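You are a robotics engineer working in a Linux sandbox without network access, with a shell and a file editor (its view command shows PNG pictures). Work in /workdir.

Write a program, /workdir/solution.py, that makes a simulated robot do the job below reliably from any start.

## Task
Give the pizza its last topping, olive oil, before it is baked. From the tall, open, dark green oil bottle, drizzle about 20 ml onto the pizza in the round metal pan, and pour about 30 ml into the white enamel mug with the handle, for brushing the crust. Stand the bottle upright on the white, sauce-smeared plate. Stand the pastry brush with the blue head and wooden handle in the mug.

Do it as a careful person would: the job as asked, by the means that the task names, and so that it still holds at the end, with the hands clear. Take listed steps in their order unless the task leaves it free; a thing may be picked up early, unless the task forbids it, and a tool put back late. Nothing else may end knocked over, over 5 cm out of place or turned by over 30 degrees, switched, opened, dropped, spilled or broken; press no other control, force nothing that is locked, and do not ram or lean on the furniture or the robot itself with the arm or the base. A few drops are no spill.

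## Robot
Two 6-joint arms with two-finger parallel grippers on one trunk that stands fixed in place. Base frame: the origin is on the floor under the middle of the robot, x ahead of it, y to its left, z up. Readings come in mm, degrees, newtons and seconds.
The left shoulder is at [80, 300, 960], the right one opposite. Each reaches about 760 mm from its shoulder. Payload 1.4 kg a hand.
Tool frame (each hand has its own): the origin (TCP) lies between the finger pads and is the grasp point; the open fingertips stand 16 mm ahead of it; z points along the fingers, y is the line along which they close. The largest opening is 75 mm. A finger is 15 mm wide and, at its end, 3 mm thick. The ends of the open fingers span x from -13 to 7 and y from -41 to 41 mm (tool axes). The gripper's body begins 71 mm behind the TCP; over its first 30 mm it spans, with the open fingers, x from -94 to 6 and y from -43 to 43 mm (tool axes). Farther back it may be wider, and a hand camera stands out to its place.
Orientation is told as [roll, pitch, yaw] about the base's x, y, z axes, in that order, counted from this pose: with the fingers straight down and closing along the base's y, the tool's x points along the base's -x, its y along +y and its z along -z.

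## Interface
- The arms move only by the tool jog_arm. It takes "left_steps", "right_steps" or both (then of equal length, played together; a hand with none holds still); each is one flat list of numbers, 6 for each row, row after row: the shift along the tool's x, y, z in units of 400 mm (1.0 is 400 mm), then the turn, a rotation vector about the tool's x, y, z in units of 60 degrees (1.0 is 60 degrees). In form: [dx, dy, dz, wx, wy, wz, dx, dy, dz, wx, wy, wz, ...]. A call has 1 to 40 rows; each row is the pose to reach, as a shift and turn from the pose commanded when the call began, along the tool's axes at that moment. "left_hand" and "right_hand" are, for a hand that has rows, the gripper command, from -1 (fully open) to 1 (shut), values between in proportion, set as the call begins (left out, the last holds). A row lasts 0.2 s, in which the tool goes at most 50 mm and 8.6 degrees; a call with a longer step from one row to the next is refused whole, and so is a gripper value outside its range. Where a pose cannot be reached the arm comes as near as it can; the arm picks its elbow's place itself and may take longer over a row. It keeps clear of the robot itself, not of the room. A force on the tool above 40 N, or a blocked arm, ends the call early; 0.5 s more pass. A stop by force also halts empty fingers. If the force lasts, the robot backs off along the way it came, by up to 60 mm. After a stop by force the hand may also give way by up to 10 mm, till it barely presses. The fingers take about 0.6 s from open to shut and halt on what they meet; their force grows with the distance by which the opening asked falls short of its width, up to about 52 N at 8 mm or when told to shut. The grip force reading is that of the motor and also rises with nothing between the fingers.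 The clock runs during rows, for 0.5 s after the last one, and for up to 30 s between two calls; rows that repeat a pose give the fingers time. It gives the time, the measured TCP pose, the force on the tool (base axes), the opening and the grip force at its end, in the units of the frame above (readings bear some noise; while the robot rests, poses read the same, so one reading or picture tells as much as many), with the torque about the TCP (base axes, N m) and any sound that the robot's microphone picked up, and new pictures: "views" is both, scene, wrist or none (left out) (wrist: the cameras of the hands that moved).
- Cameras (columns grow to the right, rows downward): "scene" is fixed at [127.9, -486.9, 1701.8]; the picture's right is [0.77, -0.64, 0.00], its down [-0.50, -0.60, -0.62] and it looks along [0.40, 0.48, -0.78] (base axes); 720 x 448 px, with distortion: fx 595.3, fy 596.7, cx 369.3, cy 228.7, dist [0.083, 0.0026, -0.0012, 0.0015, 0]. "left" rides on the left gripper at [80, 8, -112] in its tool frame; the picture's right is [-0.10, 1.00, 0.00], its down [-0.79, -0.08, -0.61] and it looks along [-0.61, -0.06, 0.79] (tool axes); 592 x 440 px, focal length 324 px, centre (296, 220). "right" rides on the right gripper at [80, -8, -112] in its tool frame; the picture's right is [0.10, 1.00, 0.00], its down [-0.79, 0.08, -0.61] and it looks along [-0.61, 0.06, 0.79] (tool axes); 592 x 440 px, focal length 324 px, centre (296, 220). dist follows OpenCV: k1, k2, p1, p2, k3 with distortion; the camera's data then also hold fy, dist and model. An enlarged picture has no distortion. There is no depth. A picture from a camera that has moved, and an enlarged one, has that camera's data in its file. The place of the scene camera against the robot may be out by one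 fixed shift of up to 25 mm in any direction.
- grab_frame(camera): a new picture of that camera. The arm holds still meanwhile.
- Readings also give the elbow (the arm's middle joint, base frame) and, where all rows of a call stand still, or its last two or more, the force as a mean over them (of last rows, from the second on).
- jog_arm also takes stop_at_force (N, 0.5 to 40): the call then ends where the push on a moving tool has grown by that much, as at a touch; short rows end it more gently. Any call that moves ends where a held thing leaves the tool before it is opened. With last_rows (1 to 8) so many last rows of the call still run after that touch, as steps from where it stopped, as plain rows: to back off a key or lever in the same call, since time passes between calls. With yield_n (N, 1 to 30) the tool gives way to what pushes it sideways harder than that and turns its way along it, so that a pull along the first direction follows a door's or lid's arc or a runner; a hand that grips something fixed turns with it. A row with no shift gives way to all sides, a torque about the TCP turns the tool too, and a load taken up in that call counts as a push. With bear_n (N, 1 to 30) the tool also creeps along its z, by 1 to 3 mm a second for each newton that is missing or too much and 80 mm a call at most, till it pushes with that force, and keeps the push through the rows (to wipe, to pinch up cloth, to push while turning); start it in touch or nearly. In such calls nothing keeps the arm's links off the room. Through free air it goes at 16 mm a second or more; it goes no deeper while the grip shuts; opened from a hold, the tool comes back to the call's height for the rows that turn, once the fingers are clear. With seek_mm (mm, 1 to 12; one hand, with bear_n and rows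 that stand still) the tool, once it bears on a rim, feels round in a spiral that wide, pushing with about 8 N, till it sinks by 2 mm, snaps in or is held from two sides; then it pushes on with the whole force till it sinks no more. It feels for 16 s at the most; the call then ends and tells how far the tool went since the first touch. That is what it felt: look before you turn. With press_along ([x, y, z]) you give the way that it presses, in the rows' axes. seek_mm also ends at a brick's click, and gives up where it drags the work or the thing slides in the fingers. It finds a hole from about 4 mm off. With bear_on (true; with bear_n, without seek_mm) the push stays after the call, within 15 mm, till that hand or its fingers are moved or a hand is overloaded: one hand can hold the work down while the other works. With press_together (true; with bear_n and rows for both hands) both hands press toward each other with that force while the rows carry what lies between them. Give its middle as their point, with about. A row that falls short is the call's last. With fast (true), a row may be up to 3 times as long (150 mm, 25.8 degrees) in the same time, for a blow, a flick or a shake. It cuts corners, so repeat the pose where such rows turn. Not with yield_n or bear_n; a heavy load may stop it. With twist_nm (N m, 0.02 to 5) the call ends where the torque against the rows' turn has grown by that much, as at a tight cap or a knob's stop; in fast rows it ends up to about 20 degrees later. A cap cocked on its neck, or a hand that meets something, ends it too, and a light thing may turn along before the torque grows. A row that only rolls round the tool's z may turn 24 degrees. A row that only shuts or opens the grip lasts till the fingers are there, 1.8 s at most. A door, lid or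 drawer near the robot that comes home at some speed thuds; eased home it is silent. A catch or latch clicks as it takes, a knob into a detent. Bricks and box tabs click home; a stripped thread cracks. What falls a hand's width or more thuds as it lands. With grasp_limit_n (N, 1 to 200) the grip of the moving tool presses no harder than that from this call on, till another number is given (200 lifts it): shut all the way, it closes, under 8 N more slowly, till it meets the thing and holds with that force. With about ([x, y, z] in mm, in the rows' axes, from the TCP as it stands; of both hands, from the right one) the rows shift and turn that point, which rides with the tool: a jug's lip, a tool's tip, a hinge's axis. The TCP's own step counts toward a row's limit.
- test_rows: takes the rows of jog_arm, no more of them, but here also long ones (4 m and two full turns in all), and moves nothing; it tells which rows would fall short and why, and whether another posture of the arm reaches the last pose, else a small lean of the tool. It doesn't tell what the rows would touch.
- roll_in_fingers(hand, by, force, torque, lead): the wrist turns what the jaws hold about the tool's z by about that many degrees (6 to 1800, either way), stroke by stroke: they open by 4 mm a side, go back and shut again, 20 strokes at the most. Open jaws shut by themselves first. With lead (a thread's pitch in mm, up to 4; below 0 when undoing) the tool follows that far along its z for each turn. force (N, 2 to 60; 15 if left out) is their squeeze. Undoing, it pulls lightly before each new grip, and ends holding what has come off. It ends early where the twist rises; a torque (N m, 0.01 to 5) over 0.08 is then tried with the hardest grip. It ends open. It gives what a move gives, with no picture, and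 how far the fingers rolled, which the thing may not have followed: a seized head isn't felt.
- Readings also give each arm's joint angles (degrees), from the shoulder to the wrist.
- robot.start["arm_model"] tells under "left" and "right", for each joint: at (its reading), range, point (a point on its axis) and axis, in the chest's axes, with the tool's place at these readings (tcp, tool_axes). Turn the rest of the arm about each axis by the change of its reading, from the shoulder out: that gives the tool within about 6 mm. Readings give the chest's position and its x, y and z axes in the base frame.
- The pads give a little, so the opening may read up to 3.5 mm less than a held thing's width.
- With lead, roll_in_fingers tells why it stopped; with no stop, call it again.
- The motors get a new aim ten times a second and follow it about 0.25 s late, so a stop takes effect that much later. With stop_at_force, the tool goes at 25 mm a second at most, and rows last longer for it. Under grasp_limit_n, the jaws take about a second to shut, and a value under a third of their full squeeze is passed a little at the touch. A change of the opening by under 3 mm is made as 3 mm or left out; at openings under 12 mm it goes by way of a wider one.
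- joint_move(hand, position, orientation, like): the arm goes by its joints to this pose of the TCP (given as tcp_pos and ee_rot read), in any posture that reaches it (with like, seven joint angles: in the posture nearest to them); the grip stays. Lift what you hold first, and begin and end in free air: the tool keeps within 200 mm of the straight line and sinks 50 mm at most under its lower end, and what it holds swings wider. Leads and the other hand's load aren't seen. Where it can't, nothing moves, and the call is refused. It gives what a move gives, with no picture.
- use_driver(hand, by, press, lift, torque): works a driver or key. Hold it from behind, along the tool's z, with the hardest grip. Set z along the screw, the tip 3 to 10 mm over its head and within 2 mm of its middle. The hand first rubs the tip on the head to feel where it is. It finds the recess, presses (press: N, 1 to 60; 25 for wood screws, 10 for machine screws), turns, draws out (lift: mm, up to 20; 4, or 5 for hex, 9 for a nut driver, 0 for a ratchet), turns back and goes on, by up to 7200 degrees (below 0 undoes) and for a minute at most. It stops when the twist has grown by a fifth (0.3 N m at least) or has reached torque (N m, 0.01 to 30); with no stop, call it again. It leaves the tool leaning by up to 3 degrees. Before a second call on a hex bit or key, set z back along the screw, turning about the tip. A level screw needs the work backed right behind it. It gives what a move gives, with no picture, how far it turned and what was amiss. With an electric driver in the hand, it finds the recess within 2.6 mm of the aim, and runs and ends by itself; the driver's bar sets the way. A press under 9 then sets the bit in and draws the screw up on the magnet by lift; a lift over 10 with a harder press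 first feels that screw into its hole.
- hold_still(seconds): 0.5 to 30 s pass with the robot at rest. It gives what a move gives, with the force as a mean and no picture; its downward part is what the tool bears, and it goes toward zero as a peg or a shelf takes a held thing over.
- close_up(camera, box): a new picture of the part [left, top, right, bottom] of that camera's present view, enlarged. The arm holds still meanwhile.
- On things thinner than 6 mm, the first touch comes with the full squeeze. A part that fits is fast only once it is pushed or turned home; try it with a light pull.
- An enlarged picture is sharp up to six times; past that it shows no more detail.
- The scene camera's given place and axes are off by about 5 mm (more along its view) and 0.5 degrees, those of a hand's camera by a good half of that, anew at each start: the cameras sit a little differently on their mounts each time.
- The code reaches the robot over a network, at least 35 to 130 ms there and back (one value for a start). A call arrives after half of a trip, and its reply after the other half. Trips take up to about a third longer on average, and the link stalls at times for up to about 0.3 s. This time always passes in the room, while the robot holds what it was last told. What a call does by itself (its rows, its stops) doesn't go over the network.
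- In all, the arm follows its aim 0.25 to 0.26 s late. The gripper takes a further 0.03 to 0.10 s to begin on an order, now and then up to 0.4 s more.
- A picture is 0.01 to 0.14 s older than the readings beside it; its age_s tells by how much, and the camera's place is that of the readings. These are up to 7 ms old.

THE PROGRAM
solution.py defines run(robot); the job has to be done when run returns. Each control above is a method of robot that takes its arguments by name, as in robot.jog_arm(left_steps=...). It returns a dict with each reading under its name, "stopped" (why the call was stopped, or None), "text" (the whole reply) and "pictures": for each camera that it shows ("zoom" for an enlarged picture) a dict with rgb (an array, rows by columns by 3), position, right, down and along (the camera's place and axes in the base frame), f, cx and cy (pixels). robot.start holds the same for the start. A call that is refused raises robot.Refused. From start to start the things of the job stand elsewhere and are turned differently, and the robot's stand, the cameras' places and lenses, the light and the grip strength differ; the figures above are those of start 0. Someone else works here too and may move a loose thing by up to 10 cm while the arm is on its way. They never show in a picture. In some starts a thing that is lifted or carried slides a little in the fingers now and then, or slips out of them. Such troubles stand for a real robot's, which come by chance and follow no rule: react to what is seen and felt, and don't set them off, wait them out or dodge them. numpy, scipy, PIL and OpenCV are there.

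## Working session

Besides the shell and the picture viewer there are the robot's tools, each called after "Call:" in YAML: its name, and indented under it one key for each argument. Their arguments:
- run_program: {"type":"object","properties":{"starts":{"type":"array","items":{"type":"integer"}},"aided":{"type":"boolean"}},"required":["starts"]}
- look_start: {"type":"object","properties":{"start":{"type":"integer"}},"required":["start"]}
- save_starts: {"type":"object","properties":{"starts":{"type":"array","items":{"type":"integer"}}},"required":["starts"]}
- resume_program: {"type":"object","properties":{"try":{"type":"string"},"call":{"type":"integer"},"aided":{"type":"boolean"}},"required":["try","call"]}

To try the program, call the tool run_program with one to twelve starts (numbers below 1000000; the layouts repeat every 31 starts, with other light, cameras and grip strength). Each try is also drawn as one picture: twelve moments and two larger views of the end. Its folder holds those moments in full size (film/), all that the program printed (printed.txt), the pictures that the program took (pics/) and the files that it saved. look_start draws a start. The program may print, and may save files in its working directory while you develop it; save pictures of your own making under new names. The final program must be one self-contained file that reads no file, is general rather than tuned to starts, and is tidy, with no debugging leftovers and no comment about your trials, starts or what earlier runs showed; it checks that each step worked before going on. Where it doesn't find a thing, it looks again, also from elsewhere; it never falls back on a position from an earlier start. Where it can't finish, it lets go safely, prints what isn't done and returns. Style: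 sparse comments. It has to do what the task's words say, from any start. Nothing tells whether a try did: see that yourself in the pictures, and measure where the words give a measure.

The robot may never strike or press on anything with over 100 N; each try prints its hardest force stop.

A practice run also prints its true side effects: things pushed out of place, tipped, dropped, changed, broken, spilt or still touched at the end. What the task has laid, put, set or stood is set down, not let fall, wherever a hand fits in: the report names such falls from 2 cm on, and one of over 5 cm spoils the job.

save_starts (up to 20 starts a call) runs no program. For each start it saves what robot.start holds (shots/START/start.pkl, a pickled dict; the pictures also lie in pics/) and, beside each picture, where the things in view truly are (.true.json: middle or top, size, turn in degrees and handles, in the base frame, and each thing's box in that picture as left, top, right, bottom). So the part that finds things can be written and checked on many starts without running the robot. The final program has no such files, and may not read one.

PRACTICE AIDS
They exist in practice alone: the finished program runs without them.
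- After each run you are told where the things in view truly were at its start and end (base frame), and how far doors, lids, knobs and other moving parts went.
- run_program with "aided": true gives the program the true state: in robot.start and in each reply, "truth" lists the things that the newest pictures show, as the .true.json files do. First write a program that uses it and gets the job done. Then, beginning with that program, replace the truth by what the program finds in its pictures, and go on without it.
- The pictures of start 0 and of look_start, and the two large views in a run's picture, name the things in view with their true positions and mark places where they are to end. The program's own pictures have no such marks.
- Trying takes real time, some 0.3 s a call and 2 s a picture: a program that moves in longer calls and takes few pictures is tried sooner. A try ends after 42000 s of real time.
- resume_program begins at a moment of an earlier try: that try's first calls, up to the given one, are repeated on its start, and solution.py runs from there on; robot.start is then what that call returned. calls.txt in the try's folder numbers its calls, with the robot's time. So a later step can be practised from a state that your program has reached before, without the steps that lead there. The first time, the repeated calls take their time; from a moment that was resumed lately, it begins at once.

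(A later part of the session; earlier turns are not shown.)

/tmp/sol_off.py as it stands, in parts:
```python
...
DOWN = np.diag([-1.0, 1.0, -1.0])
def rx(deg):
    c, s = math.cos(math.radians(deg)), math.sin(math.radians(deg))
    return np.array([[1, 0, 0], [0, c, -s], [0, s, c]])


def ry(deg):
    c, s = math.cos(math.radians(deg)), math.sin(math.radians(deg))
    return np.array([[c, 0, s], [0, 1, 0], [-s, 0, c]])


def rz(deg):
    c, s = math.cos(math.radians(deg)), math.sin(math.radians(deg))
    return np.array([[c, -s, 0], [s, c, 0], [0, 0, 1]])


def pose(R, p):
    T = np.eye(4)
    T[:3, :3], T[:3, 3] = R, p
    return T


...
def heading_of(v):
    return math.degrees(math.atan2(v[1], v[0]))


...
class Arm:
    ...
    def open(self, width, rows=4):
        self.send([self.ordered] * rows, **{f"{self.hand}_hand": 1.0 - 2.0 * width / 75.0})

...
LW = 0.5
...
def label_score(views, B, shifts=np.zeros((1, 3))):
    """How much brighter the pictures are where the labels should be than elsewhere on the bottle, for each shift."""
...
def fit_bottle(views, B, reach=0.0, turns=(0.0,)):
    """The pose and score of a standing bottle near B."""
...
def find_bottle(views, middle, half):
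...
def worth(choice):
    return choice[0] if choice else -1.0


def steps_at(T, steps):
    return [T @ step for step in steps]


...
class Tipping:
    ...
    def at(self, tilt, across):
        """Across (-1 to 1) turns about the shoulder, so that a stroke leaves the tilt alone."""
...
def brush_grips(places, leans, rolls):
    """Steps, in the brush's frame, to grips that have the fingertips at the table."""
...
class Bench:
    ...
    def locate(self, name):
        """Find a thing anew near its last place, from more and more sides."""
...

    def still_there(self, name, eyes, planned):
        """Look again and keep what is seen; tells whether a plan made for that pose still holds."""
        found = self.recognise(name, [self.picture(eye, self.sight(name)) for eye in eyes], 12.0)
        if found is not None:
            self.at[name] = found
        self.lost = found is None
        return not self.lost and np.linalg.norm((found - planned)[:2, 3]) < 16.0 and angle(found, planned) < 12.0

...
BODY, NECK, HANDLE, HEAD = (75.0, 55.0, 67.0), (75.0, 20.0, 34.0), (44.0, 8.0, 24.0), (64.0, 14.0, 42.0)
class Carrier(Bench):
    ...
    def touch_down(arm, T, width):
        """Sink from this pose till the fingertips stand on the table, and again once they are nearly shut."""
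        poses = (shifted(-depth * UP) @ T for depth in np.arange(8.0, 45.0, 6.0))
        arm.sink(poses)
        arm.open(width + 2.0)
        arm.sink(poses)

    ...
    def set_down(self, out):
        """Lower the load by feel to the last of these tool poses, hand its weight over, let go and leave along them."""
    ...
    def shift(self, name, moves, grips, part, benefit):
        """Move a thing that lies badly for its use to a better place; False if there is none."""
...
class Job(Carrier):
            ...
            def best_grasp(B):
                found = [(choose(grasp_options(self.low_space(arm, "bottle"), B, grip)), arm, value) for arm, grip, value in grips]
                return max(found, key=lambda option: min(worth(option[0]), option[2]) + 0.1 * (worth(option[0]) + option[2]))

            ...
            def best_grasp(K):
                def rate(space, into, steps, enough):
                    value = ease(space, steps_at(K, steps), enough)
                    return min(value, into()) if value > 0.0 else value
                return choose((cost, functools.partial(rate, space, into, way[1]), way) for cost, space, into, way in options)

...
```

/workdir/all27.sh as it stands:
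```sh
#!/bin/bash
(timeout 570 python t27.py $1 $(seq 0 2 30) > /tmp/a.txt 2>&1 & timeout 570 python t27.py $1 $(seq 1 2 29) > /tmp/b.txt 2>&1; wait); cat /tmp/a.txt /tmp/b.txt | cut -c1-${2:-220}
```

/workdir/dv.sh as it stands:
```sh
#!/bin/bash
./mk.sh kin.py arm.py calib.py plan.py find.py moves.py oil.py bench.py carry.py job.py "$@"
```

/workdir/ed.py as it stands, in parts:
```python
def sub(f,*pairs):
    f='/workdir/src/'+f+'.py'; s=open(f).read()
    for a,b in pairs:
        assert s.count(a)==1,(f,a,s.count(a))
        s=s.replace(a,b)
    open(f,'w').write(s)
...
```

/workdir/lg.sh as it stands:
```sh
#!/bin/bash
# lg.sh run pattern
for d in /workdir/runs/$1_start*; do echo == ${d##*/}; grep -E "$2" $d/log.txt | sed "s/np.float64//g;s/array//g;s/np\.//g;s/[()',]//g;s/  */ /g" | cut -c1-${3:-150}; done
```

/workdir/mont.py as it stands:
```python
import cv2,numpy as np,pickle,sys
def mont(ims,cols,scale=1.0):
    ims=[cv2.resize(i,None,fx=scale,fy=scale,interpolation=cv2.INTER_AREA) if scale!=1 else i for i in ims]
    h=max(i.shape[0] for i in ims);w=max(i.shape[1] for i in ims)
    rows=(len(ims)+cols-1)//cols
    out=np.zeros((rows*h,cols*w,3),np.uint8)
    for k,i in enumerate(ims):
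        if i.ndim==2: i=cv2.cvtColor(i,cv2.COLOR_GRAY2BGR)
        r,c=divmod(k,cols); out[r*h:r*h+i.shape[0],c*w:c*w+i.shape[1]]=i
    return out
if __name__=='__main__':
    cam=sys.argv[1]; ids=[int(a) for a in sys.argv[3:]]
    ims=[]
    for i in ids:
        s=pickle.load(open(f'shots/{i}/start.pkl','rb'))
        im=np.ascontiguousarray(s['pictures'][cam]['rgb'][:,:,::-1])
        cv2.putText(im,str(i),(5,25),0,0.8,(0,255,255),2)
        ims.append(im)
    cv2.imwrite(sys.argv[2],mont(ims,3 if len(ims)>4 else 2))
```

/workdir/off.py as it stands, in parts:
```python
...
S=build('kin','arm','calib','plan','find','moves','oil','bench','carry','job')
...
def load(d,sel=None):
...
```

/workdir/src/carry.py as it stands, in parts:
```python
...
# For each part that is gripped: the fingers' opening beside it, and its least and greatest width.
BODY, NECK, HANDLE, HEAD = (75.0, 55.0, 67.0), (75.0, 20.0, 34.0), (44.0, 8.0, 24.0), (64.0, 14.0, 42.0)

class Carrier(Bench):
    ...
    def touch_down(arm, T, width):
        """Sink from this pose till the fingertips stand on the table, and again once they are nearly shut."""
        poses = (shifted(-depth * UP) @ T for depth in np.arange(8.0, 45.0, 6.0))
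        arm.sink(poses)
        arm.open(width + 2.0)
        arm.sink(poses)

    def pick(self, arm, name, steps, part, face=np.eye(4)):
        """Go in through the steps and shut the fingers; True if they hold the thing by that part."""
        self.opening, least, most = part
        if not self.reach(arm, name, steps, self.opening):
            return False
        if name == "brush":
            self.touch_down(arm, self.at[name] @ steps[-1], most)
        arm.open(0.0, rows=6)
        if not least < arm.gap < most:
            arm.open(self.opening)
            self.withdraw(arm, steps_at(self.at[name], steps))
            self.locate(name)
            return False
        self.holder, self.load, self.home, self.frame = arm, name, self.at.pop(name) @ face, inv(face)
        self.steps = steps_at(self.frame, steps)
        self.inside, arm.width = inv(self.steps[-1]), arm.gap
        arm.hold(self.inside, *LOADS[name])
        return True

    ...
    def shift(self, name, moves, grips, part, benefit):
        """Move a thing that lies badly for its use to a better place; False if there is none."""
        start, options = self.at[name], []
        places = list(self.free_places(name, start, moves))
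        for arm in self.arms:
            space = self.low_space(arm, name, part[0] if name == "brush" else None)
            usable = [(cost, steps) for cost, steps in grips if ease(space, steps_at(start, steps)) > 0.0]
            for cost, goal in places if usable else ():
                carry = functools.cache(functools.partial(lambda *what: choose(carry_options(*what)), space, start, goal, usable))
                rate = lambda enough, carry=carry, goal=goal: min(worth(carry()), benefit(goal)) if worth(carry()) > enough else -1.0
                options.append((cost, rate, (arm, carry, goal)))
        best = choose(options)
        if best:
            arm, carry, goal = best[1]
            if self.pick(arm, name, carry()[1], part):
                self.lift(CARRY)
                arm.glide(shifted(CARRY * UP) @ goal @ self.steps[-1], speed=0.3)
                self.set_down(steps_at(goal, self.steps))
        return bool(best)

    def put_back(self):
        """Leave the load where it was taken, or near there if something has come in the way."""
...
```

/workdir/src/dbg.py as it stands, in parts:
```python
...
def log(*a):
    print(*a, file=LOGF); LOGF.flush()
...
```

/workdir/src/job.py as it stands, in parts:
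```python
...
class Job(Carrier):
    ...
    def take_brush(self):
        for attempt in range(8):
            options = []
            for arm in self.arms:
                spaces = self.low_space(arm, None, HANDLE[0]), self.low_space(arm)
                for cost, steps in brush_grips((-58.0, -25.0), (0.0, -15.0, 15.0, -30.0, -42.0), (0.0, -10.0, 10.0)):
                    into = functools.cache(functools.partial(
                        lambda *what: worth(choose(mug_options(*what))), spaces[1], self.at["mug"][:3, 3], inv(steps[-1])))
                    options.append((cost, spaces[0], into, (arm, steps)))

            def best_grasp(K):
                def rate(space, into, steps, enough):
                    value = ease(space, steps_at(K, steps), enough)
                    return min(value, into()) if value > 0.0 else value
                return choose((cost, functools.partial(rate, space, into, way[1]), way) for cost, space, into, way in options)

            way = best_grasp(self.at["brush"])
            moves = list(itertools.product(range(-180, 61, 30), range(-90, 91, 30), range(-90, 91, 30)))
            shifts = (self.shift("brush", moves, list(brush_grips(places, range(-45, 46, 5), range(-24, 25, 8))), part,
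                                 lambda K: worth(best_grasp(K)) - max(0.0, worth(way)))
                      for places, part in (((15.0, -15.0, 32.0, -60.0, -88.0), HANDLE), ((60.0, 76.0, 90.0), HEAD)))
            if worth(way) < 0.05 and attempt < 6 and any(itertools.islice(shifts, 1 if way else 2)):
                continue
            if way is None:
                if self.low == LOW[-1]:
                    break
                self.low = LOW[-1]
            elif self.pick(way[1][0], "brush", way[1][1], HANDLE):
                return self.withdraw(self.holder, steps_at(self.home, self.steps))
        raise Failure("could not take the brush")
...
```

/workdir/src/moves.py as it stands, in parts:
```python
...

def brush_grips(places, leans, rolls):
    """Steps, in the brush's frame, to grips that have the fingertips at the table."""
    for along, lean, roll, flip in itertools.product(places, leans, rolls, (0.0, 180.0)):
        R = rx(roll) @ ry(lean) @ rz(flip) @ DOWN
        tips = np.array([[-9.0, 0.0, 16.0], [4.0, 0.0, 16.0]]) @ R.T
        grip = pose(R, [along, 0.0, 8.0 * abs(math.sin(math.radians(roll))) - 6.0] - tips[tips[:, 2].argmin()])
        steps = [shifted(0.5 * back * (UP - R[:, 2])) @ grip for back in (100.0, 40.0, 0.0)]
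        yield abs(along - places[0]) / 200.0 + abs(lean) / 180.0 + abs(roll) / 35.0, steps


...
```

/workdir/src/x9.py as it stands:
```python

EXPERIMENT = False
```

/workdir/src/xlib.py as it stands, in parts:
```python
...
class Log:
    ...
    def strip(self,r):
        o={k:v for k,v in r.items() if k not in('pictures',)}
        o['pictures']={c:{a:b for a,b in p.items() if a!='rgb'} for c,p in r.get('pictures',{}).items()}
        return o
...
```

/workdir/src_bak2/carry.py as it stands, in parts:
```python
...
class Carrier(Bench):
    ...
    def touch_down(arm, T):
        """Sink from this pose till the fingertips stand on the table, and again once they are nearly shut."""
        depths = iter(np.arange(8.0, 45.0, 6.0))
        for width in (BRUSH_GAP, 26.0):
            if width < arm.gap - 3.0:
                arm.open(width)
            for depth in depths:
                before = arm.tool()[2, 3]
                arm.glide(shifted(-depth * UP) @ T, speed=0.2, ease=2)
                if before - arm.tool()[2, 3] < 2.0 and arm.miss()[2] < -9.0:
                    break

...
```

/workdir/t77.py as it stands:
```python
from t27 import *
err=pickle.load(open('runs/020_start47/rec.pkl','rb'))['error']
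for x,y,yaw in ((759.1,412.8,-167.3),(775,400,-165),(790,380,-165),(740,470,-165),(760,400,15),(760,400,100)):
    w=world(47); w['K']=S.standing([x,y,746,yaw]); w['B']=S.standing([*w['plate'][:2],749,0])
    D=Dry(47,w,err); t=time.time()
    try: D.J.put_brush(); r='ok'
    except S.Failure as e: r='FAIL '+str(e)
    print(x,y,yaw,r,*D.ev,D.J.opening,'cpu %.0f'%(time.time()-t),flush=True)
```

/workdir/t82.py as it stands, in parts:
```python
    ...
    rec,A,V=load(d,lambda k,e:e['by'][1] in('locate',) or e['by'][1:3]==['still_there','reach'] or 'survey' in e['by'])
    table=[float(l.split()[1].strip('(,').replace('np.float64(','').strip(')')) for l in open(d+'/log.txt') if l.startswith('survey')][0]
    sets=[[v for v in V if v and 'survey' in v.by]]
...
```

```bash
cd /workdir; cat off.py; echo -----; cat t27.py; echo ------; cat t80.py; ls runs | tail -20
```

```text
"""Offline access to recorded tries."""
import sys,glob,pickle,json,os,types,time
import numpy as np,cv2
from mont import mont
np.set_printoptions(precision=1,suppress=True,linewidth=170)
def build(*names):
    m=types.ModuleType('sol'); src=''.join(open(f'/workdir/src/{n}.py').read() for n in names if os.path.exists(f'/workdir/src/{n}.py'))
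    open('/tmp/sol_off.py','w').write(src); exec(compile(src,'/tmp/sol_off.py','exec'),m.__dict__); return m
S=build('kin','arm','calib','plan','find','moves','oil','bench','carry','job')
def truth(i):
    th={}
    for c in ('left','right','scene'):
        for t in json.load(open(f'/workdir/shots/{i%31}/pics/000_{c}.true.json'))['things']: th[t['name']]=t
    return th
class FakeRobot:
    def __init__(s,i=0): s.start=pickle.load(open(f'/workdir/shots/{i}/start.pkl','rb'))
    class Refused(Exception): pass
def arms_of(rec=None,i=0):
    r=FakeRobot(i); A=[S.Arm(r,h) for h in S.SIDE]
    if rec:
        for a in A: a.error=rec['error'][a.hand].copy(); a.mount=rec['mount'][a.hand]
    return A
def load(d,sel=None):
    if not os.path.isdir(d): d=sorted(glob.glob(f'/workdir/runs/*_start{d}'))[-1]
    rec=pickle.load(open(d+'/rec.pkl','rb')); A=arms_of(rec)
    fs=[f for f in sorted(glob.glob(d+'/pics/*.png')) if not os.path.basename(f).startswith('000_') and 'scene' not in os.path.basename(f)]
    assert len(fs)>=len(rec['views']),(len(fs),len(rec['views']))
    V=[]
    for k,(e,f) in enumerate(zip(rec['views'],fs)):
        if sel and not sel(k,e): V.append(None); continue
        rgb=np.ascontiguousarray(cv2.imread(f)[:,:,::-1]); assert (rgb[::97,::89]==e['sig']).all(),f
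        a=A[e['hand']=='right']; T=e['told']; a.read=e['q']
        v=S.View(a,dict(rgb=rgb,f=e['f'],cx=e['centre'][0]+.5,cy=e['centre'][1]+.5,right=T[:3,0],down=T[:3,1],along=T[:3,2],position=T[:3,3]))
        v.T=e['T']; v.file=f; v.by=e['by']; v.n=k; v.clock=e['clock']; v.truth=e['truth']; V.append(v)
    rec['dir']=d; rec['start']=int(d.split('start')[-1])
    return rec,A,V
def bgr(v): return np.ascontiguousarray(v.rgb[:,:,::-1])
def dots(im,uv,col=(0,0,255),s=1,r=1):
    for u in np.reshape(uv,(-1,2)):
        if np.isfinite(u).all() and abs(u).max()<5e3: cv2.circle(im,(int(round(((u[0]+.5)*s-.5)*8)),int(round(((u[1]+.5)*s-.5)*8))),int(r*8),col,-1,cv2.LINE_AA,3)
    return im
def label(im,t): cv2.putText(im,str(t),(5,18),0,0.55,(0,255,255),1); return im
def show(ims,cols=3,scale=1,name='a'): cv2.imwrite(f'/workdir/v/{name}.png',mont(ims,cols,scale))
def mugc(t):
    a=np.radians(t['yaw']); return np.array(t['centre'][:2])-16*np.array([np.cos(a),np.sin(a)])
def plot(x,ys,title='',lo=-.3,hi=1,size=(480,170),cols=((0,0,0),(255,0,0),(0,160,0),(0,0,255),(200,0,200))):
    im=np.full((size[1],size[0],3),255,np.uint8); X=lambda x_:(np.asarray(x_)-x[0])/(x[-1]-x[0])*size[0]; Y=lambda y:(hi-np.asarray(y))/(hi-lo)*size[1]
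    cv2.line(im,(0,int(Y(0))),(size[0],int(Y(0))),(200,200,200))
    for y,c in list(zip(ys,cols))[::-1]: cv2.polylines(im,[(np.c_[X(x),Y(y)]*8).astype(np.int32)],False,c,1,cv2.LINE_AA,3)
    cv2.rectangle(im,(0,0),(size[0]-1,size[1]-1),(90,90,90)); cv2.putText(im,title,(5,14),0,.45,(0,0,160),1); return im
-----
"""Kinematic dry run of the job with true poses."""
from t22 import *
import traceback
class Dry:
    def __init__(s,i,w,err=None):
        s.w=w; J=s.J=S.Job(FakeRobot(0)); J.table=740.; s.ev=[]; s.low=99; s.t=0; s.gap=[999,999]; s.V=430.; s.slide=0
        J.at=dict(pan=S.shifted(w['pan']),plate=S.shifted(w['plate']),mug=S.shifted(w['mug']),bottle=w['B'],brush=w['K'])
        J.clutter=lambda p:np.zeros(len(p))
        J.recognise=lambda n,v,h,m=None:J.at[n]
        J.picture=lambda *a,**k:types.SimpleNamespace(hide_finger=lambda *x:None)
        def fit_held(score,views,B,*a):
            return B@S.shifted([0,0,-s.slide]),.9
        S.fit_held=fit_held
        def lvl(*a):
            if J.unbooked: s.V-=J.unbooked[1]
            return s.V
        S.oil_level=lvl; vu=S.__dict__.setdefault('_vu',S.volume_under); S.volume_under=lambda up,h:h if up is S.UP else vu(up,h)
        class P:
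            def __init__(*a):pass
            score=None
        S.Print=P; S.fit_held_brush=lambda v,t,K,g:K; S.brush_in_mug=lambda *a:True
        for a in J.arms:
            if err is not None: a.error=err[a.hand]
            a.aim=S.REST.copy(); a.ordered=a.motors(a.aim)
            def send(orders,a=a,**k):
                a.ordered=orders[-1]; s.t+=.6+.2*len(orders); o=J.other(a); so=S.balls(o.hand,o.ordered,o.gap)
                for q in orders[::2]:
                    g=S.gaps(S.balls(a.hand,q,a.gap),so).min(); s.gap[0]=min(s.gap[0],g)
                if f'{a.hand}_hand' in k:
                    g=(1-k[f'{a.hand}_hand'])*37.5; z=a.pose_at(a.aim)[2,3]
                    a.gap=g if g>1 else 15 if z<800 else 61 if z<930 else 27
            a.send=send; a.joints=lambda a=a:a.aim; a.tool=lambda a=a:a.pose_at(a.aim); a.weigh=lambda:None; a.look=None; a.settle=lambda *x,**k:None
            a.miss=lambda:np.array([0,0,0.])
            def sink(poses,a=a):
                for T in poses:
                    a.glide(T,speed=.2,ease=2)
                    z=(T@J.inside)[2,3] if J.holder is a else T[2,3]-15
                    if z<748: a.aim=a.solve(S.shifted([0,0,745-z])@T)[0]; return True
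            a.sink=sink
        for n in ('shift','watch','reach','put_back','hover'):
            def wrap(*x,f=getattr(J,n),n=n,**k):
                b=dict(J.at); t=time.time(); r=f(*x,**k)
                if n=='shift': m=x[0]; s.ev.append(f"shift {m}:{r} {(J.at[m]-b[m])[:2,3].round()} {S.angle(J.at[m],b[m]):.0f}")
                elif n=='reach':
                    T=x[2][-1]; s.ev.append(f"{x[0].hand[0]}{T[2,3]:.0f}p{np.degrees(np.arcsin(-T[2,2])):.0f}")
                elif n=='put_back': s.ev.append('back%.0f'%np.linalg.norm((J.at['bottle']-J.home)[:2,3]))
                elif n=='hover':
                    p=r[1][1]
                    if isinstance(p,S.Tipping): s.ev.append('%s%.0f,%.0f,%.0f'%(x[0][0],np.linalg.norm((p.spot-J.at[x[0]][:3,3])[:2]),p.heading,p.spin))
                elif not r: s.ev.append('NOWATCH')
                return r
            setattr(J,n,wrap)
if __name__=='__main__':
  seed=int(sys.argv[1]); rng=np.random.default_rng(seed); S.print=lambda *a:None
  if os.environ.get('GH'): S.GRIP_HEIGHT=float(os.environ['GH'])
  errs=[pickle.load(open(f,'rb'))['error'] for f in glob.glob('runs/01[3-9]*/rec.pkl')]
  for i in [int(a) for a in sys.argv[2:]] or range(31):
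    w=world(i)
    if seed:
        for k in w:
            d=np.r_[rng.normal(3,6),rng.normal(0,6),0]
            if k in('B','K'): w[k]=S.shifted(d)@w[k]
            elif k in('mug','plate','pan'): w[k]=w[k]+d
    if seed>1:
        k=rng.choice(['B','K','K','B','mug','plate'])
        for _ in range(100):
            d=S.rz(rng.uniform(0,360))[:,0]*rng.uniform(50,100); n=S.shifted(d)@w[k] if k in 'BK' else w[k]+d
            R=dict(B=45,K=60,mug=60,plate=100,pan=182); P=lambda v:v[:2,3] if v.ndim==2 else v[:2]
            if all(np.linalg.norm(P(n)-P(w[o]))>R[k]+R[o] for o in R if o!=k) and (i==26 or P(n)[0]>w['pan'][0]-360): w[k]=n; print(k,d[:2].round(),end=' '); break
    D=Dry(i,w,errs[rng.integers(len(errs))] if seed else None); t=time.time(); D.slide=float(os.environ.get('SL',0))
    try:
        D.J.dose('pan'); D.J.dose('mug'); D.J.put_bottle(); D.J.put_brush(); D.J.rest(); r='ok'
    except S.Failure as e: r='FAIL '+str(e)
    print(i,r,*D.ev,'gap %.0f sim %.0f cpu %.0f'%(D.gap[0],D.t,time.time()-t),flush=True)
------
from off import *
for d in sorted(glob.glob('runs/01[3-9]*')+glob.glob('runs/02*')):
    if not os.path.exists(d+'/rec.pkl'): continue
    rec=pickle.load(open(d+'/rec.pkl','rb')); A=arms_of(rec); last={}; out=[]; shut={'left':False,'right':False}
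    for t in rec.get('truth0') or (): last[t['name']]=t
    K=None
    for i,(n,k,r) in enumerate(rec['calls']):
        for t in r.get('truth') or ():
            nm=t['name']
            if nm=='pastry brush': K=t
            if nm in last and nm in('pastry brush','olive oil bottle','enamel mug','side plate','pizza pan'):
                dd=np.array(t['centre'])-last[nm]['centre']
                if 25<np.linalg.norm(dd[:2])<115 and abs(dd[2])<2 and t['foot_top_z'][0]<742 and not last[nm].get('held'): out.append(f"MOVED {nm} {last[nm]['centre'][:2]} by {dd[:2]} yaw {last[nm]['yaw']}->{t['yaw']} c{i}")
            last[nm]=t
        for a in A:
            if k.get(a.hand+'_hand')==1.0:
                a.take(r); T=a.tool()
                for t in [x for x in last.values() if 'centre' in x]:
                    if np.linalg.norm(np.array(t['centre'])-T[:3,3])<130 and a.gap>5: t['held']=True
                if T[2,3]<790 and K:
                    B=S.standing([*K['centre'],K['yaw']]); R=B[:3,:3].T@T[:3,:3]
                    out.append('shut gap %.1f z %.1f lean %.0f roll %.0f tip(u,v) %s far %.0f'%(a.gap,T[2,3],np.degrees(np.arcsin(R[0,2])),np.degrees(np.arcsin(R[2,1])),S.apply(S.inv(B)@T,[0,0,14])[:2],np.linalg.norm((T[:3,3]-S.shoulder_of(a.hand))[:2])))
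    if out: print(d[5:],*out,sep='\n    ')
018_start39
018_start41
019_start42
019_start43
019_start44
019_start45
019_start46
019_start47
020_start43
020_start47
020_start48
020_start49
020_start52
020_start53
021_start47
021_start48
021_start54
021_start56
021_start58
021_start59
```

```bash
cd /workdir; timeout 300 python t80.py 2>&1 | tail -50; ./lg.sh 021 "^(shift|pick|find_brush)" 170 | sed -n '/start48/,/start54/p'
```

```text
    shut gap 23.5 z 753.5 lean 11 roll 0 tip(u,v) [29.4  1.5] far 498
    shut gap 16.2 z 752.6 lean 1 roll -0 tip(u,v) [-48.7  -2.4] far 460
    shut gap 21.5 z 753.8 lean -10 roll 0 tip(u,v) [10.5 -4. ] far 493
    shut gap 16.8 z 755.3 lean 0 roll 10 tip(u,v) [-53.5  -4. ] far 479
019_start45
    shut gap 16.1 z 755.1 lean 16 roll 0 tip(u,v) [-49.   2.] far 493
019_start46
    MOVED pastry brush [549.0, 409.0] by [-28.  78.] yaw 99.0->99.0 c178
    shut gap 16.4 z 751.6 lean 1 roll -1 tip(u,v) [-45.2  -0.9] far 487
020_start43
    shut gap 16.7 z 752.8 lean -0 roll -0 tip(u,v) [-65.9   7.8] far 396
020_start47
    MOVED pastry brush [675.0, 380.0] by [67. 38.] yaw -164.0->-167.0 c337
020_start48
    shut gap 21.3 z 750.3 lean -24 roll 0 tip(u,v) [5.6 6.4] far 556
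    MOVED pastry brush [469.0, 277.0] by [-28. -20.] yaw -148.0->-148.0 c287
    MOVED pastry brush [441.0, 257.0] by [-25. -18.] yaw -148.0->-148.0 c288
    shut gap 16.2 z 750.8 lean -1 roll -0 tip(u,v) [-61.8   8.5] far 414
020_start49
    shut gap 16.7 z 756.9 lean -0 roll 0 tip(u,v) [-65.8  13.3] far 482
020_start52
    shut gap 16.5 z 752.0 lean -0 roll -0 tip(u,v) [-59.   -1.8] far 360
    shut gap 16.5 z 752.3 lean -0 roll -0 tip(u,v) [-57.4  -2.9] far 355
020_start53
    shut gap 16.4 z 754.4 lean -0 roll -0 tip(u,v) [-54.5   0.9] far 353
021_start47
    shut gap 35.1 z 754.2 lean -30 roll 0 tip(u,v) [20.3  9.6] far 599
    shut gap 35.5 z 754.1 lean -26 roll 0 tip(u,v) [72.2  9.2] far 550
    shut gap 21.0 z 755.9 lean -25 roll 8 tip(u,v) [-6.6 -1. ] far 575
    MOVED pastry brush [562.0, 357.0] by [-80.  26.] yaw 103.0->98.0 c676
    shut gap 0.0 z 753.2 lean 0 roll -9 tip(u,v) [-111.8  -96.8] far 531
    shut gap 16.6 z 753.4 lean -1 roll 0 tip(u,v) [-70.5 -15.4] far 447
021_start48
    MOVED pastry brush [621.0, 338.0] by [56. 23.] yaw -149.0->-150.0 c488
    shut gap 29.4 z 752.1 lean -30 roll -8 tip(u,v) [26.2  3.1] far 610
    shut gap 24.6 z 751.9 lean -31 roll -8 tip(u,v) [24.2  7.9] far 612
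    shut gap 0.0 z 752.0 lean -27 roll -17 tip(u,v) [28.7 -9.3] far 607
    shut gap 0.0 z 759.4 lean -26 roll -17 tip(u,v) [ 56.6 -10.5] far 609
021_start54
    shut gap 16.2 z 752.2 lean 0 roll 0 tip(u,v) [-14.7  -3.7] far 454
    shut gap 16.2 z 754.0 lean -1 roll 10 tip(u,v) [-20.   -3.7] far 475
021_start56
    shut gap 20.9 z 753.4 lean -10 roll 0 tip(u,v) [21.7 -3.4] far 484
    shut gap 16.2 z 752.5 lean -0 roll 0 tip(u,v) [-48.3   5.1] far 505
021_start58
    shut gap 16.5 z 757.1 lean 16 roll -10 tip(u,v) [-51.4  -1.8] far 530
021_start59
    MOVED pastry brush [542.0, 383.0] by [-43. -34.] yaw 172.0->171.0 c183
    shut gap 15.6 z 751.7 lean -1 roll 0 tip(u,v) [-14.6  -2.4] far 457
    shut gap 15.9 z 751.8 lean -1 roll 0 tip(u,v) [-14.6  -2.6] far 469
== 021_start48
find_brush [ 627.2 335.2 743.1 -148. ] 0.62 n18 c40 cpu2.3
pick right bottle True 62.7 n24 c59 cpu1.8
pick right bottle True 61.5 n49 c154 cpu1.9
pick right bottle True 61.5 n78 c270 cpu1.6
pick right bottle False 74.7 n82 c291 cpu0.6
pick right bottle True 66.9 n88 c305 cpu1.7
pick right bottle True 61.8 n117 c396 cpu1.8
pick right bottle True 62.1 n125 c438 cpu1.8
find_brush [ 630.2 336.1 743.1 -148.5] 0.9 n137 c488 cpu0.1
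find_brush [ 704.8 364.6 743.1 -149.5] 0.76 n138 c494 cpu0.1
pick left brush False 75.0 n138 c495 cpu0.3
shift brush True n138 c495 cpu7.6
find_brush [ 704.4 366.6 743.1 -149.2] 0.87 n139 c497 cpu0.1
find_brush [ 704. 365.8 743.1 -149.2] 0.88 n140 c503 cpu0.1
find_brush [ 703.3 366.8 743.1 -150. ] 0.87 n141 c515 cpu0.3
pick left brush False 75.0 n141 c515 cpu0.6
shift brush True n141 c515 cpu6.3
find_brush [ 703.4 364.6 743.1 -150.5] 0.89 n142 c517 cpu0.1
find_brush [ 705.3 364.5 743.1 -150.2] 0.88 n143 c521 cpu0.1
find_brush [ 692.4 368.6 743.1 -147.2] 0.87 n144 c533 cpu0.3
pick left brush False 74.4 n144 c533 cpu0.6
shift brush True n144 c533 cpu6.9
find_brush [ 691.1 369.8 743.1 -147. ] 0.9 n145 c535 cpu0.1
find_brush [ 691.9 367.1 743.1 -147.5] 0.88 n146 c539 cpu0.1
find_brush [ 714.9 351.2 743.1 -140.8] 0.86 n147 c550 cpu0.3
pick left brush False 75.0 n147 c550 cpu0.6
shift brush True n147 c550 cpu8.5
shift brush False n147 c550 cpu3.8
find_brush [ 715.5 345.4 743.1 -140.8] 0.87 n148 c552 cpu0.1
find_brush [ 715.8 345. 743.1 -140.8] 0.81 n149 c557 cpu0.1
find_brush [ 735.2 339.5 743.1 -133.2] 0.86 n150 c568 cpu0.3
pick left brush False 75.0 n150 c568 cpu0.7
shift brush True n150 c568 cpu12.9
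shift brush False n150 c568 cpu1.5
shift brush False n150 c568 cpu5.4
shift brush False n150 c573 cpu2.3
shift brush False n150 c573 cpu4.8
shift brush False n150 c577 cpu2.3
shift brush False n150 c577 cpu4.8
shift brush False n150 c581 cpu2.3
shift brush False n150 c581 cpu4.7
shift brush False n150 c585 cpu2.4
shift brush False n150 c585 cpu5.1
shift brush False n150 c589 cpu2.5
shift brush False n150 c589 cpu5.2
shift brush False n150 c593 cpu2.5
shift brush False n150 c593 cpu5.1
== 021_start54
```

```bash
cd /workdir; cat ed.py; cp -r src src_bak4; cat > /tmp/e1.py <<'EOF'
import sys; sys.path.insert(0,'/workdir')
from ed import sub
sub('moves','''def brush_grips(places, leans, rolls):
    """Steps, in the brush's frame, to grips that have the fingertips at the table."""
    for along, lean, roll, flip in itertools.product(places, leans, rolls, (0.0, 180.0)):
        R = rx(roll) @ ry(lean) @ rz(flip) @ DOWN
''','''def brush_grips(places, leans, rolls, yaws):
    """Steps, in the brush's frame, to grips that have the fingertips at the table."""
    for along, lean, roll, yaw, flip in itertools.product(places, leans, rolls, yaws, (0.0, 180.0)):
        R = rz(yaw) @ rx(roll) @ ry(lean) @ rz(flip) @ DOWN
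''')
sub('moves','abs(lean) / 180.0 + abs(roll) / 35.0, steps','abs(lean) / 180.0 + abs(roll) / 35.0 + abs(yaw) / 80.0, steps')
sub('job','(0.0, -15.0, 15.0, -30.0, -42.0), (0.0, -10.0, 10.0)):','(0.0, -15.0, 15.0, -30.0, -42.0), (0.0, -10.0, 10.0), [0.0]):')
sub('job','''            shifts = (self.shift("brush", moves, list(brush_grips(places, range(-45, 46, 5), range(-24, 25, 8))), part,
                                 lambda K: worth(best_grasp(K)) - max(0.0, worth(way)))
                      for places, part in (((15.0, -15.0, 32.0, -60.0, -88.0), HANDLE), ((60.0, 76.0, 90.0), HEAD)))
''','''            slants = range(-48, 49, 8), (0.0, -8.0, 8.0), range(-24, 25, 12)
            shifts = (self.shift("brush", moves, list(brush_grips(places, *slants)), part,
                                 lambda K: worth(best_grasp(K)) - max(0.0, worth(way)))
                      for places, part in (((10.0, -20.0, 32.0, -60.0, -88.0), SHANK), ((60.0, 76.0, 90.0), HEAD)))
''')
sub('carry','''BODY, NECK, HANDLE, HEAD = (75.0, 55.0, 67.0), (75.0, 20.0, 34.0), (44.0, 8.0, 24.0), (64.0, 14.0, 42.0)''',
'''BODY, NECK = (75.0, 55.0, 67.0), (75.0, 20.0, 34.0)
HANDLE, SHANK, HEAD = (44.0, 8.0, 24.0), (52.0, 8.0, 40.0), (66.0, 14.0, 50.0)''')
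sub('carry','self.touch_down(arm, self.at[name] @ steps[-1], most)','self.touch_down(arm, self.at[name] @ steps[-1], (least + most) / 2.0 + 10.0)')
sub('carry','arm.open(width + 2.0)','arm.open(width)')
sub('carry','''                self.set_down(steps_at(goal, self.steps))
''','''                self.set_down(steps_at(goal, self.steps))
                if name == "brush":
                    self.locate(name)
''')
EOF
python /tmp/e1.py; sed -i 's/((759.1,412.8,-167.3),/((704.8,364.6,-149.5),(715,351,-141),(735,340,-133),(759.1,412.8,-167.3),/' t77.py; timeout 500 python t77.py
```

```text
def sub(f,*pairs):
    f='/workdir/src/'+f+'.py'; s=open(f).read()
    for a,b in pairs:
        assert s.count(a)==1,(f,a,s.count(a))
        s=s.replace(a,b)
    open(f,'w').write(s)
def cut(f,a,b,new):
    f='/workdir/src/'+f+'.py'; s=open(f).read(); i=s.index(a); j=s.index(b,i) if b else len(s)
    open(f,'w').write(s[:i]+new+s[j:])
704.8 364.6 -149.5 ok shift brush:False [0. 0.] 0 l11p64 shift brush:True [-120.   30.] 60 l11p80 44.0 cpu 35
715 351 -141 ok shift brush:False [0. 0.] 0 l12p65 shift brush:True [-120.   60.] 60 l11p80 44.0 cpu 28
735 340 -133 ok shift brush:False [0. 0.] 0 shift brush:False [0. 0.] 0 shift brush:False [0. 0.] 0 l12p52 shift brush:True [-180.   60.] 30 l11p80 44.0 cpu 38
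759.1 412.8 -167.3 ok shift brush:False [0. 0.] 0 shift brush:False [0. 0.] 0 shift brush:False [0. 0.] 0 l9p50 shift brush:True [-180.    0.] 60 l11p77 shift brush:True [0. 0.] 30 l11p80 44.0 cpu 101
775 400 -165 FAIL could not take the brush shift brush:False [0. 0.] 0 shift brush:False [0. 0.] 0 shift brush:False [0. 0.] 0 shift brush:False [0. 0.] 0 None cpu 11
790 380 -165 FAIL could not take the brush shift brush:False [0. 0.] 0 shift brush:False [0. 0.] 0 shift brush:False [0. 0.] 0 shift brush:False [0. 0.] 0 None cpu 6
740 470 -165 ok shift brush:False [0. 0.] 0 shift brush:False [0. 0.] 0 shift brush:False [0. 0.] 0 l9p55 shift brush:True [-180.  -60.] 60 l11p80 44.0 cpu 29
760 400 15 ok shift brush:False [0. 0.] 0 shift brush:False [0. 0.] 0 l9p55 shift brush:True [-60.  -0.] 0 l11p59 44.0 cpu 21
760 400 100 FAIL could not take the brush shift brush:False [0. 0.] 0 shift brush:False [0. 0.] 0 shift brush:False [0. 0.] 0 shift brush:False [0. 0.] 0 None cpu 2Traceback (most recent call last):
  File "/tmp/e1.py", line 3, in <module>
    sub('moves','''def brush_grips(places, leans, rolls):
    ~~~^^^^^^^^^^^^^^^^^^^^^^^^^^^^^^^^^^^^^^^^^^^^^^^^^^
        """Steps, in the brush's frame, to grips that have the fingertips at the table."""
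        ^^^^^^^^^^^^^^^^^^^^^^^^^^^^^^^^^^^^^^^^^^^^^^^^^^^^^^^^^^^^^^^^^^^^^^^^^^^^^^^^^^
    ...<5 lines>...
            R = rz(yaw) @ rx(roll) @ ry(lean) @ rz(flip) @ DOWN
            ^^^^^^^^^^^^^^^^^^^^^^^^^^^^^^^^^^^^^^^^^^^^^^^^^^^
    ''')
    ^^^^
  File "/workdir/ed.py", line 3, in sub
    for a,b in pairs:
        ^^^
ValueError: too many values to unpack (expected 2)
```

```bash
cd /workdir; sed -i 's/^from ed import sub$/import ed; sub=lambda f,a,b: ed.sub(f,(a,b))/' /tmp/e1.py; python /tmp/e1.py; timeout 560 python t77.py
```

```text
704.8 364.6 -149.5 ok shift brush:False [0. 0.] 0 l11p65 shift brush:True [-120.   60.] 60 l11p80 44.0 cpu 56
715 351 -141 ok shift brush:False [0. 0.] 0 l11p65 shift brush:True [-180.    0.] 0 l10p75 44.0 cpu 22
735 340 -133 FAIL could not take the brush shift brush:False [0. 0.] 0 shift brush:False [0. 0.] 0 shift brush:False [0. 0.] 0 shift brush:False [0. 0.] 0 None cpu 6
759.1 412.8 -167.3 ok shift brush:False [0. 0.] 0 shift brush:False [0. 0.] 0 shift brush:False [0. 0.] 0 l9p50 shift brush:True [-180.    0.] 60 l10p66 shift brush:True [-90.  -0.] 30 l10p90 44.0 cpu 115
775 400 -165 FAIL could not take the brush shift brush:False [0. 0.] 0 shift brush:False [0. 0.] 0 shift brush:False [0. 0.] 0 shift brush:False [0. 0.] 0 None cpu 26
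790 380 -165 FAIL could not take the brush shift brush:False [0. 0.] 0 shift brush:False [0. 0.] 0 shift brush:False [0. 0.] 0 shift brush:False [0. 0.] 0 None cpu 15
740 470 -165 ok shift brush:False [0. 0.] 0 shift brush:False [0. 0.] 0 shift brush:False [0. 0.] 0 l9p50 shift brush:True [-180.  -60.] 60 l11p80 44.0 cpu 70
760 400 15 ok shift brush:False [0. 0.] 0 shift brush:False [0. 0.] 0 shift brush:False [0. 0.] 0 l9p48 44.0 cpu 33
760 400 100 FAIL could not take the brush shift brush:False [0. 0.] 0 shift brush:False [0. 0.] 0 shift brush:False [0. 0.] 0 shift brush:False [0. 0.] 0 None cpu 2
```

```bash
cd /workdir; cat > t84.py <<'EOF'
from off import *
rng=np.random.default_rng(0)
for d in sys.argv[1:]:
    rec,A,V=load(d,lambda k,e:e['by'][1] in('locate',) or e['by'][1:3]==['still_there','reach'] or e['by'][2] in ('locate',))
    table=[float(l.split()[1].strip('(,').replace('np.float64(','').strip(')')) for l in open(d+'/log.txt') if l.startswith('survey')][0]
    sets=[]
    for a,b in zip(V,V[1:]):
        if a and b and a.by[1:3]==b.by[1:3] and 'locate' in a.by: sets.append([a,b])
    for vs in sets:
        t=[t for v in vs for t in v.truth or () if 'bottle' in t['name']]
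        if not t or t[-1]['tilt']>0: continue
        t=t[-1]; out=[]
        mid=np.array([*(t['centre'][:2]+rng.normal(0,12,2)),table])
        B,s=S.find_bottle(vs,mid,170)
        f=lambda B,s:'%4.0f %5.0f s%.2f l%5.2f T%.2f'%(np.linalg.norm(B[:2,3]-t['centre'][:2]),(S.heading_of(B[:,0])-t['yaw']+180)%360-180,s,S.label_score(vs,B)[0],s+.5*S.label_score(vs,B)[0])
        out.append(f(B,s))
        for q in (0,90,180,270):
            out.append(f(*S.fit_bottle(vs,S.pose(S.rz(t['yaw']+q+rng.normal(0,4)),B[:3,3]),9.0,(-6,0,6))))
        print(d[-2:],vs[-1].n,*out,sep=' | ',flush=True)
EOF
(timeout 560 python t84.py runs/021_start47 runs/021_start54 runs/021_start58 > /tmp/a.txt 2>&1 & timeout 560 python t84.py runs/021_start48 runs/021_start56 runs/021_start59 > /tmp/b.txt 2>&1; wait); cat /tmp/a.txt /tmp/b.txt
```

```text
47 | 44 |    5     2 s0.45 l 0.30 T0.59 |    5     3 s0.45 l 0.29 T0.60 |    4    78 s0.36 l-0.24 T0.25 |    3   176 s0.37 l 0.13 T0.43 |    2   -72 s0.35 l-0.14 T0.28
47 | 73 |    8     2 s0.44 l 0.24 T0.56 |    8     1 s0.44 l 0.23 T0.56 |    9   100 s0.38 l-0.14 T0.31 |    8  -173 s0.38 l 0.10 T0.43 |    9   -78 s0.37 l-0.06 T0.34
47 | 140 |    9     0 s0.48 l 0.27 T0.61 |   10     0 s0.48 l 0.27 T0.61 |   11    87 s0.40 l-0.23 T0.29 |    9   175 s0.42 l 0.12 T0.48 |   12   -96 s0.39 l-0.12 T0.33
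47 | 166 |   27     2 s0.48 l 0.30 T0.63 |   27     2 s0.48 l 0.30 T0.63 |   28   100 s0.40 l-0.18 T0.31 |   30   175 s0.42 l 0.11 T0.47 |   31   -77 s0.39 l-0.10 T0.34
47 | 167 |   14     0 s0.41 l 0.20 T0.51 |   14    -1 s0.42 l 0.20 T0.52 |   15    98 s0.38 l-0.13 T0.32 |   14   173 s0.37 l 0.13 T0.44 |   16   -69 s0.37 l-0.04 T0.35
54 | 76 |    6    -3 s0.44 l 0.08 T0.48 |    6    -2 s0.49 l 0.08 T0.53 |    7    87 s0.42 l 0.02 T0.43 |    7   177 s0.42 l 0.03 T0.43 |    7   -93 s0.42 l 0.01 T0.43
58 | 62 |    8     6 s0.45 l 0.24 T0.57 |    8     4 s0.47 l 0.23 T0.58 |    6    94 s0.44 l-0.24 T0.32 |    8  -179 s0.44 l 0.13 T0.50 |    7   -86 s0.45 l-0.12 T0.39
48 | 79 |   12  -116 s0.38 l 0.01 T0.39 |    7   -18 s0.34 l 0.01 T0.35 |   13    61 s0.38 l 0.02 T0.39 |    9   159 s0.31 l-0.05 T0.29 |    8   -98 s0.32 l 0.02 T0.33
48 | 108 |   10    -1 s0.47 l 0.09 T0.51 |   10    -1 s0.47 l 0.09 T0.51 |   10    76 s0.38 l-0.06 T0.35 |   10   173 s0.39 l 0.02 T0.40 |   10  -100 s0.40 l-0.03 T0.39
48 | 109 |    9    -0 s0.45 l 0.09 T0.49 |    9    -0 s0.45 l 0.09 T0.50 |    8    78 s0.38 l-0.05 T0.36 |    8   174 s0.38 l 0.02 T0.39 |    8  -100 s0.40 l-0.02 T0.39
48 | 110 |   11     1 s0.43 l 0.11 T0.48 |   12     1 s0.43 l 0.11 T0.49 |   13    94 s0.39 l-0.09 T0.35 |   11   178 s0.39 l 0.04 T0.41 |   13   -86 s0.37 l-0.08 T0.33
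48 | 118 |   10   -10 s0.40 l 0.03 T0.42 |   10    -8 s0.40 l 0.03 T0.42 |   10    80 s0.37 l 0.00 T0.37 |   12   169 s0.35 l-0.05 T0.33 |   11  -103 s0.37 l 0.01 T0.38
48 | 135 |   16     2 s0.48 l 0.09 T0.53 |   15     2 s0.50 l 0.09 T0.55 |   16    89 s0.41 l-0.02 T0.40 |   16   179 s0.43 l-0.01 T0.42 |   15   -88 s0.42 l-0.03 T0.40
56 | 67 |   10     1 s0.49 l 0.06 T0.52 |   10     1 s0.52 l 0.07 T0.55 |   10    88 s0.43 l-0.00 T0.43 |   10  -180 s0.44 l-0.02 T0.43 |   10   -91 s0.43 l-0.01 T0.43
59 | 54 |    7    -0 s0.46 l 0.08 T0.50 |    8     1 s0.50 l 0.09 T0.55 |    9    91 s0.42 l 0.02 T0.43 |    7   177 s0.41 l 0.02 T0.42 |    9   -89 s0.43 l 0.01 T0.43
```

```bash
cd /workdir; cat > /tmp/e2.py <<'EOF'
import sys; sys.path.insert(0,'/workdir')
from ed import sub
sub('find',('LW = 0.5\n',''),('fit[1] + LW * label_score','fit[1] + label_score'),('+ LW * label_score(views, C, shifts)','+ label_score(views, C, shifts)'),
 ('''        total, seen = total + (free * white * tone).sum(1), seen + free.sum(1)
    return total / seen''','''        total, seen = total + (free * white * tone).sum(1), seen + free.sum(1)
    return 0.5 * total / seen'''))
sub('carry',('BODY, NECK = (75.0, 55.0, 67.0)','BODY, NECK = (75.0, 55.0, 65.0)'))
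sub('job',('for attempt in range(8):','for attempt in range(10):'),('attempt < 6 and any','attempt < 8 and any'))
EOF
python /tmp/e2.py; ./all27.sh 2 200; ./dv.sh dbg.py x9.py x8.py
```

```text
K [42. 58.] 0 ok r135p20 p0,83,-90 p25,83,-90 p25,83,-90 p50,83,-90 p0,83,-90 m0,91,-82 m0,91,-82 m0,91,-82 m0,91,-82 m0,91,-82 l11p72 shift brush:True [-30.   0.] 30 l11p80 gap 44 sim 576 cpu 47
plate [-83.  15.] 2 ok r135p20 p25,99,-90 p25,99,-90 p25,99,-90 p50,99,-90 p25,99,-90 m0,93,-82 m0,93,-82 m0,93,-82 m0,93,-82 m0,93,-82 l10p90 gap 38 sim 521 cpu 7
K [-88.  36.] 4 ok r135p20 p20,95,-90 p25,95,-90 p25,95,-90 p50,95,-90 p20,95,-90 m0,104,-75 m0,104,-75 m0,104,-75 m0,104,-75 m0,104,-75 l11p80 gap 49 sim 511 cpu 8
B [-74. -48.] 6 ok r135p20 p0,95,-90 p25,95,-90 p25,95,-90 p50,95,-90 p0,95,-90 m0,101,-75 m0,101,-75 m0,101,-75 m0,101,-75 m0,101,-75 l10p66 shift brush:True [-90.  30.] 60 l10p90 gap 31 sim 559 cpu 
B [-97.  -2.] 8 ok l255p10 shift bottle:True [30. 30.] 0 r135p12 p25,93,-90 p25,93,-90 p25,93,-90 p50,93,-90 p25,93,-90 m0,140,-82 m0,140,-82 m0,140,-82 m0,140,-82 m0,140,-82 l11p80 gap 31 sim 535 cpu
K [ 11. -49.] 10 ok r135p20 p20,101,-90 p25,101,-90 p25,101,-90 p50,101,-90 p20,101,-90 m0,109,-75 m0,109,-75 m0,109,-75 m0,109,-75 m0,109,-75 l10p66 shift brush:True [-90.  30.] 0 l10p90 gap 40 sim 5
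mug [57.  2.] 12 ok r135p20 p20,96,-90 p25,96,-90 p25,96,-90 p50,96,-90 p20,96,-90 m0,84,-75 m0,84,-75 m0,84,-75 m0,84,-75 m0,84,-75 l10p90 gap 40 sim 559 cpu 6
plate [55. 23.] 14 ok r135p20 p20,95,-90 p25,95,-90 p25,95,-90 p50,95,-90 p20,95,-90 m0,90,-75 m0,90,-75 m0,90,-75 m0,90,-75 m0,90,-75 l12p72 gap 38 sim 524 cpu 6
B [-54.  48.] 16 ok r135p20 p50,93,-90 p50,93,-90 p50,93,-90 p50,93,-90 p50,93,-90 m0,133,-82 m0,133,-82 m0,133,-82 m0,133,-82 m0,133,-82 l10p58 shift brush:True [-90. -30.] 60 l11p80 gap 35 sim 541 c
B [-61. -19.] 18 ok NOWATCH NOWATCH r135p23 p20,92,-90 p25,92,-90 p25,92,-90 p50,92,-90 p20,92,-90 m0,105,-75 m0,105,-75 m0,105,-75 m0,105,-75 m0,105,-75 l11p80 gap 26 sim 518 cpu 12
B [ 3. 82.] 20 ok r135p23 p25,95,-90 p25,95,-90 p25,95,-90 p50,95,-90 p25,95,-90 m0,142,-75 m0,142,-75 m0,142,-75 m0,142,-75 m0,142,-75 l10p90 gap 34 sim 493 cpu 6
plate [-21. -84.] 22 ok r135p20 p45,93,-90 p25,93,-90 p25,93,-90 p50,93,-90 p20,93,-90 m0,104,-75 m0,104,-75 m0,104,-75 m0,104,-75 m0,104,-75 NOWATCH l10p90 gap 32 sim 521 cpu 8
B [ 74. -45.] 24 ok l135p23 NOWATCH p45,-108,90 p0,-108,90 p0,-108,90 p0,-108,90 p20,-108,90 m0,-79,60 m0,-79,60 m0,-79,60 m0,-79,60 m0,-79,60 l10p90 gap 33 sim 532 cpu 17
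plate [-14. -60.] 26 ok l135p23 p45,-33,82 p45,-33,82 p45,-33,82 p50,-33,75 p20,-33,75 m0,-83,75 m0,-83,75 m0,-83,75 m0,-83,75 m0,-83,75 l10p90 gap 31 sim 619 cpu 18
plate [-58.  10.] 28 ok r135p20 p25,99,-90 p25,99,-90 p25,99,-90 p50,99,-90 p25,99,-90 m0,120,-82 m0,120,-82 m0,120,-82 m0,120,-82 m0,120,-82 l10p74 shift brush:True [-30.  30.] 60 l10p90 gap 34 sim 5
K [28. 51.] 30 ok r135p20 p50,94,-90 p50,94,-90 p50,94,-90 p50,94,-90 p50,94,-90 m0,155,-82 m0,155,-82 m0,155,-82 m0,155,-82 m0,155,-82 l10p75 gap 34 sim 535 cpu 7
K [42. 58.] 1 ok r135p20 p70,97,-90 p70,97,-90 p50,97,-90 p70,97,-90 p70,97,-90 m0,132,-82 m0,132,-82 m0,132,-82 m0,132,-82 m0,132,-82 shift brush:False [0. 0.] 0 l11p65 shift brush:True [-120.    0.]
plate [-83.  15.] 3 ok r135p23 p0,96,-90 p25,96,-90 p25,96,-90 p50,96,-90 p0,96,-90 m0,143,-75 m0,143,-75 m0,143,-75 m0,143,-75 m0,143,-75 l12p72 gap 30 sim 527 cpu 11
K [-88.  36.] 5 ok r135p23 p25,90,-90 p25,90,-90 p25,90,-90 p50,90,-90 p25,90,-90 m0,135,-75 m0,135,-75 m0,135,-75 m0,135,-75 m0,135,-75 l10p90 gap 37 sim 494 cpu 8
B [-74.  65.] 7 ok r135p23 p25,95,-90 p25,95,-90 p25,95,-90 p50,95,-90 p25,95,-90 m0,134,-75 m0,134,-75 m0,134,-75 m0,134,-75 m0,134,-75 l10p66 shift brush:True [-90.  -0.] 60 l10p90 gap 39 sim 535 cp
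K [-81.   6.] 9 ok r135p23 p20,97,-90 p25,97,-90 p25,97,-90 p50,97,-90 p20,97,-90 m0,116,-75 m0,116,-75 m0,116,-75 m0,116,-75 m0,116,-75 l11p80 gap 38 sim 496 cpu 7
B [-28.  92.] 11 ok r135p20 p25,99,-90 p25,99,-90 p25,99,-90 p50,99,-90 p25,99,-90 m0,96,-82 m0,96,-82 m0,96,-82 m0,96,-82 m0,96,-82 l10p74 shift brush:True [-30.   0.] 90 l10p90 gap 33 sim 568 cpu 16
mug [-51.  57.] 13 ok r135p16 p50,93,-90 p50,93,-90 p50,93,-90 p50,93,-90 p50,93,-90 m0,161,-82 m0,161,-82 m0,161,-82 m0,161,-82 m0,161,-82 l10p90 gap 36 sim 540 cpu 6
mug [55. 23.] 15 ok r135p20 p20,101,-90 p25,101,-90 p25,101,-90 p50,101,-90 p20,101,-90 m0,143,-82 m0,143,-82 m0,143,-82 m0,143,-82 m0,143,-82 l11p80 gap 38 sim 515 cpu 5
B [-54.  48.] 17 ok r135p20 p0,95,-90 p25,95,-90 p25,95,-90 p50,95,-90 p0,95,-90 m0,103,-75 m0,103,-75 m0,103,-75 m0,103,-75 m0,103,-75 l10p66 shift brush:True [-90.   0.] 60 l10p90 gap 27 sim 565 cpu
B [-61. -19.] 19 ok r135p23 p0,96,-90 p25,96,-90 p25,96,-90 p50,96,-90 p0,96,-90 m0,138,-75 m0,138,-75 m0,138,-75 m0,138,-75 m0,138,-75 l10p66 shift brush:True [-90.   0.] 90 l10p90 gap 45 sim 544 cpu
B [ 3. 82.] 21 ok r135p20 p25,107,-90 p25,107,-90 p25,107,-90 p50,107,-90 p25,107,-90 m0,168,-82 m0,168,-82 m0,168,-82 m0,168,-82 m0,168,-82 l10p90 gap 35 sim 531 cpu 5
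plate [-89. -41.] 23 ok r135p20 p70,96,-90 p70,96,-90 p70,96,-90 p70,96,-90 p70,96,-90 m0,136,-82 m0,136,-82 m0,136,-82 m0,136,-82 m0,136,-82 l10p90 gap 38 sim 498 cpu 7
K [-33. -67.] 25 ok r135p20 p0,98,-90 p25,98,-90 p25,98,-90 p50,98,-90 p0,98,-90 m0,98,-82 m0,98,-82 m0,98,-82 m0,98,-82 m0,98,-82 l10p75 gap 45 sim 501 cpu 6
mug [-14. -60.] 27 ok r135p20 p45,105,-90 p25,105,-90 p25,105,-90 p25,105,-90 p20,105,-90 m0,91,-75 m0,91,-75 m0,91,-75 m0,91,-75 m0,91,-75 l10p75 gap 24 sim 526 cpu 6
plate [-58.  10.] 29 ok r255p55 shift bottle:True [30. 30.] 22 r135p20 p45,98,-90 p25,98,-90 p25,98,-90 p50,98,-90 p20,98,-90 m0,92,-75 m0,92,-75 m0,92,-75 m0,92,-75 m0,92,-75 l10p90 gap 34 sim 546 cp
2022 ../solution.py
```

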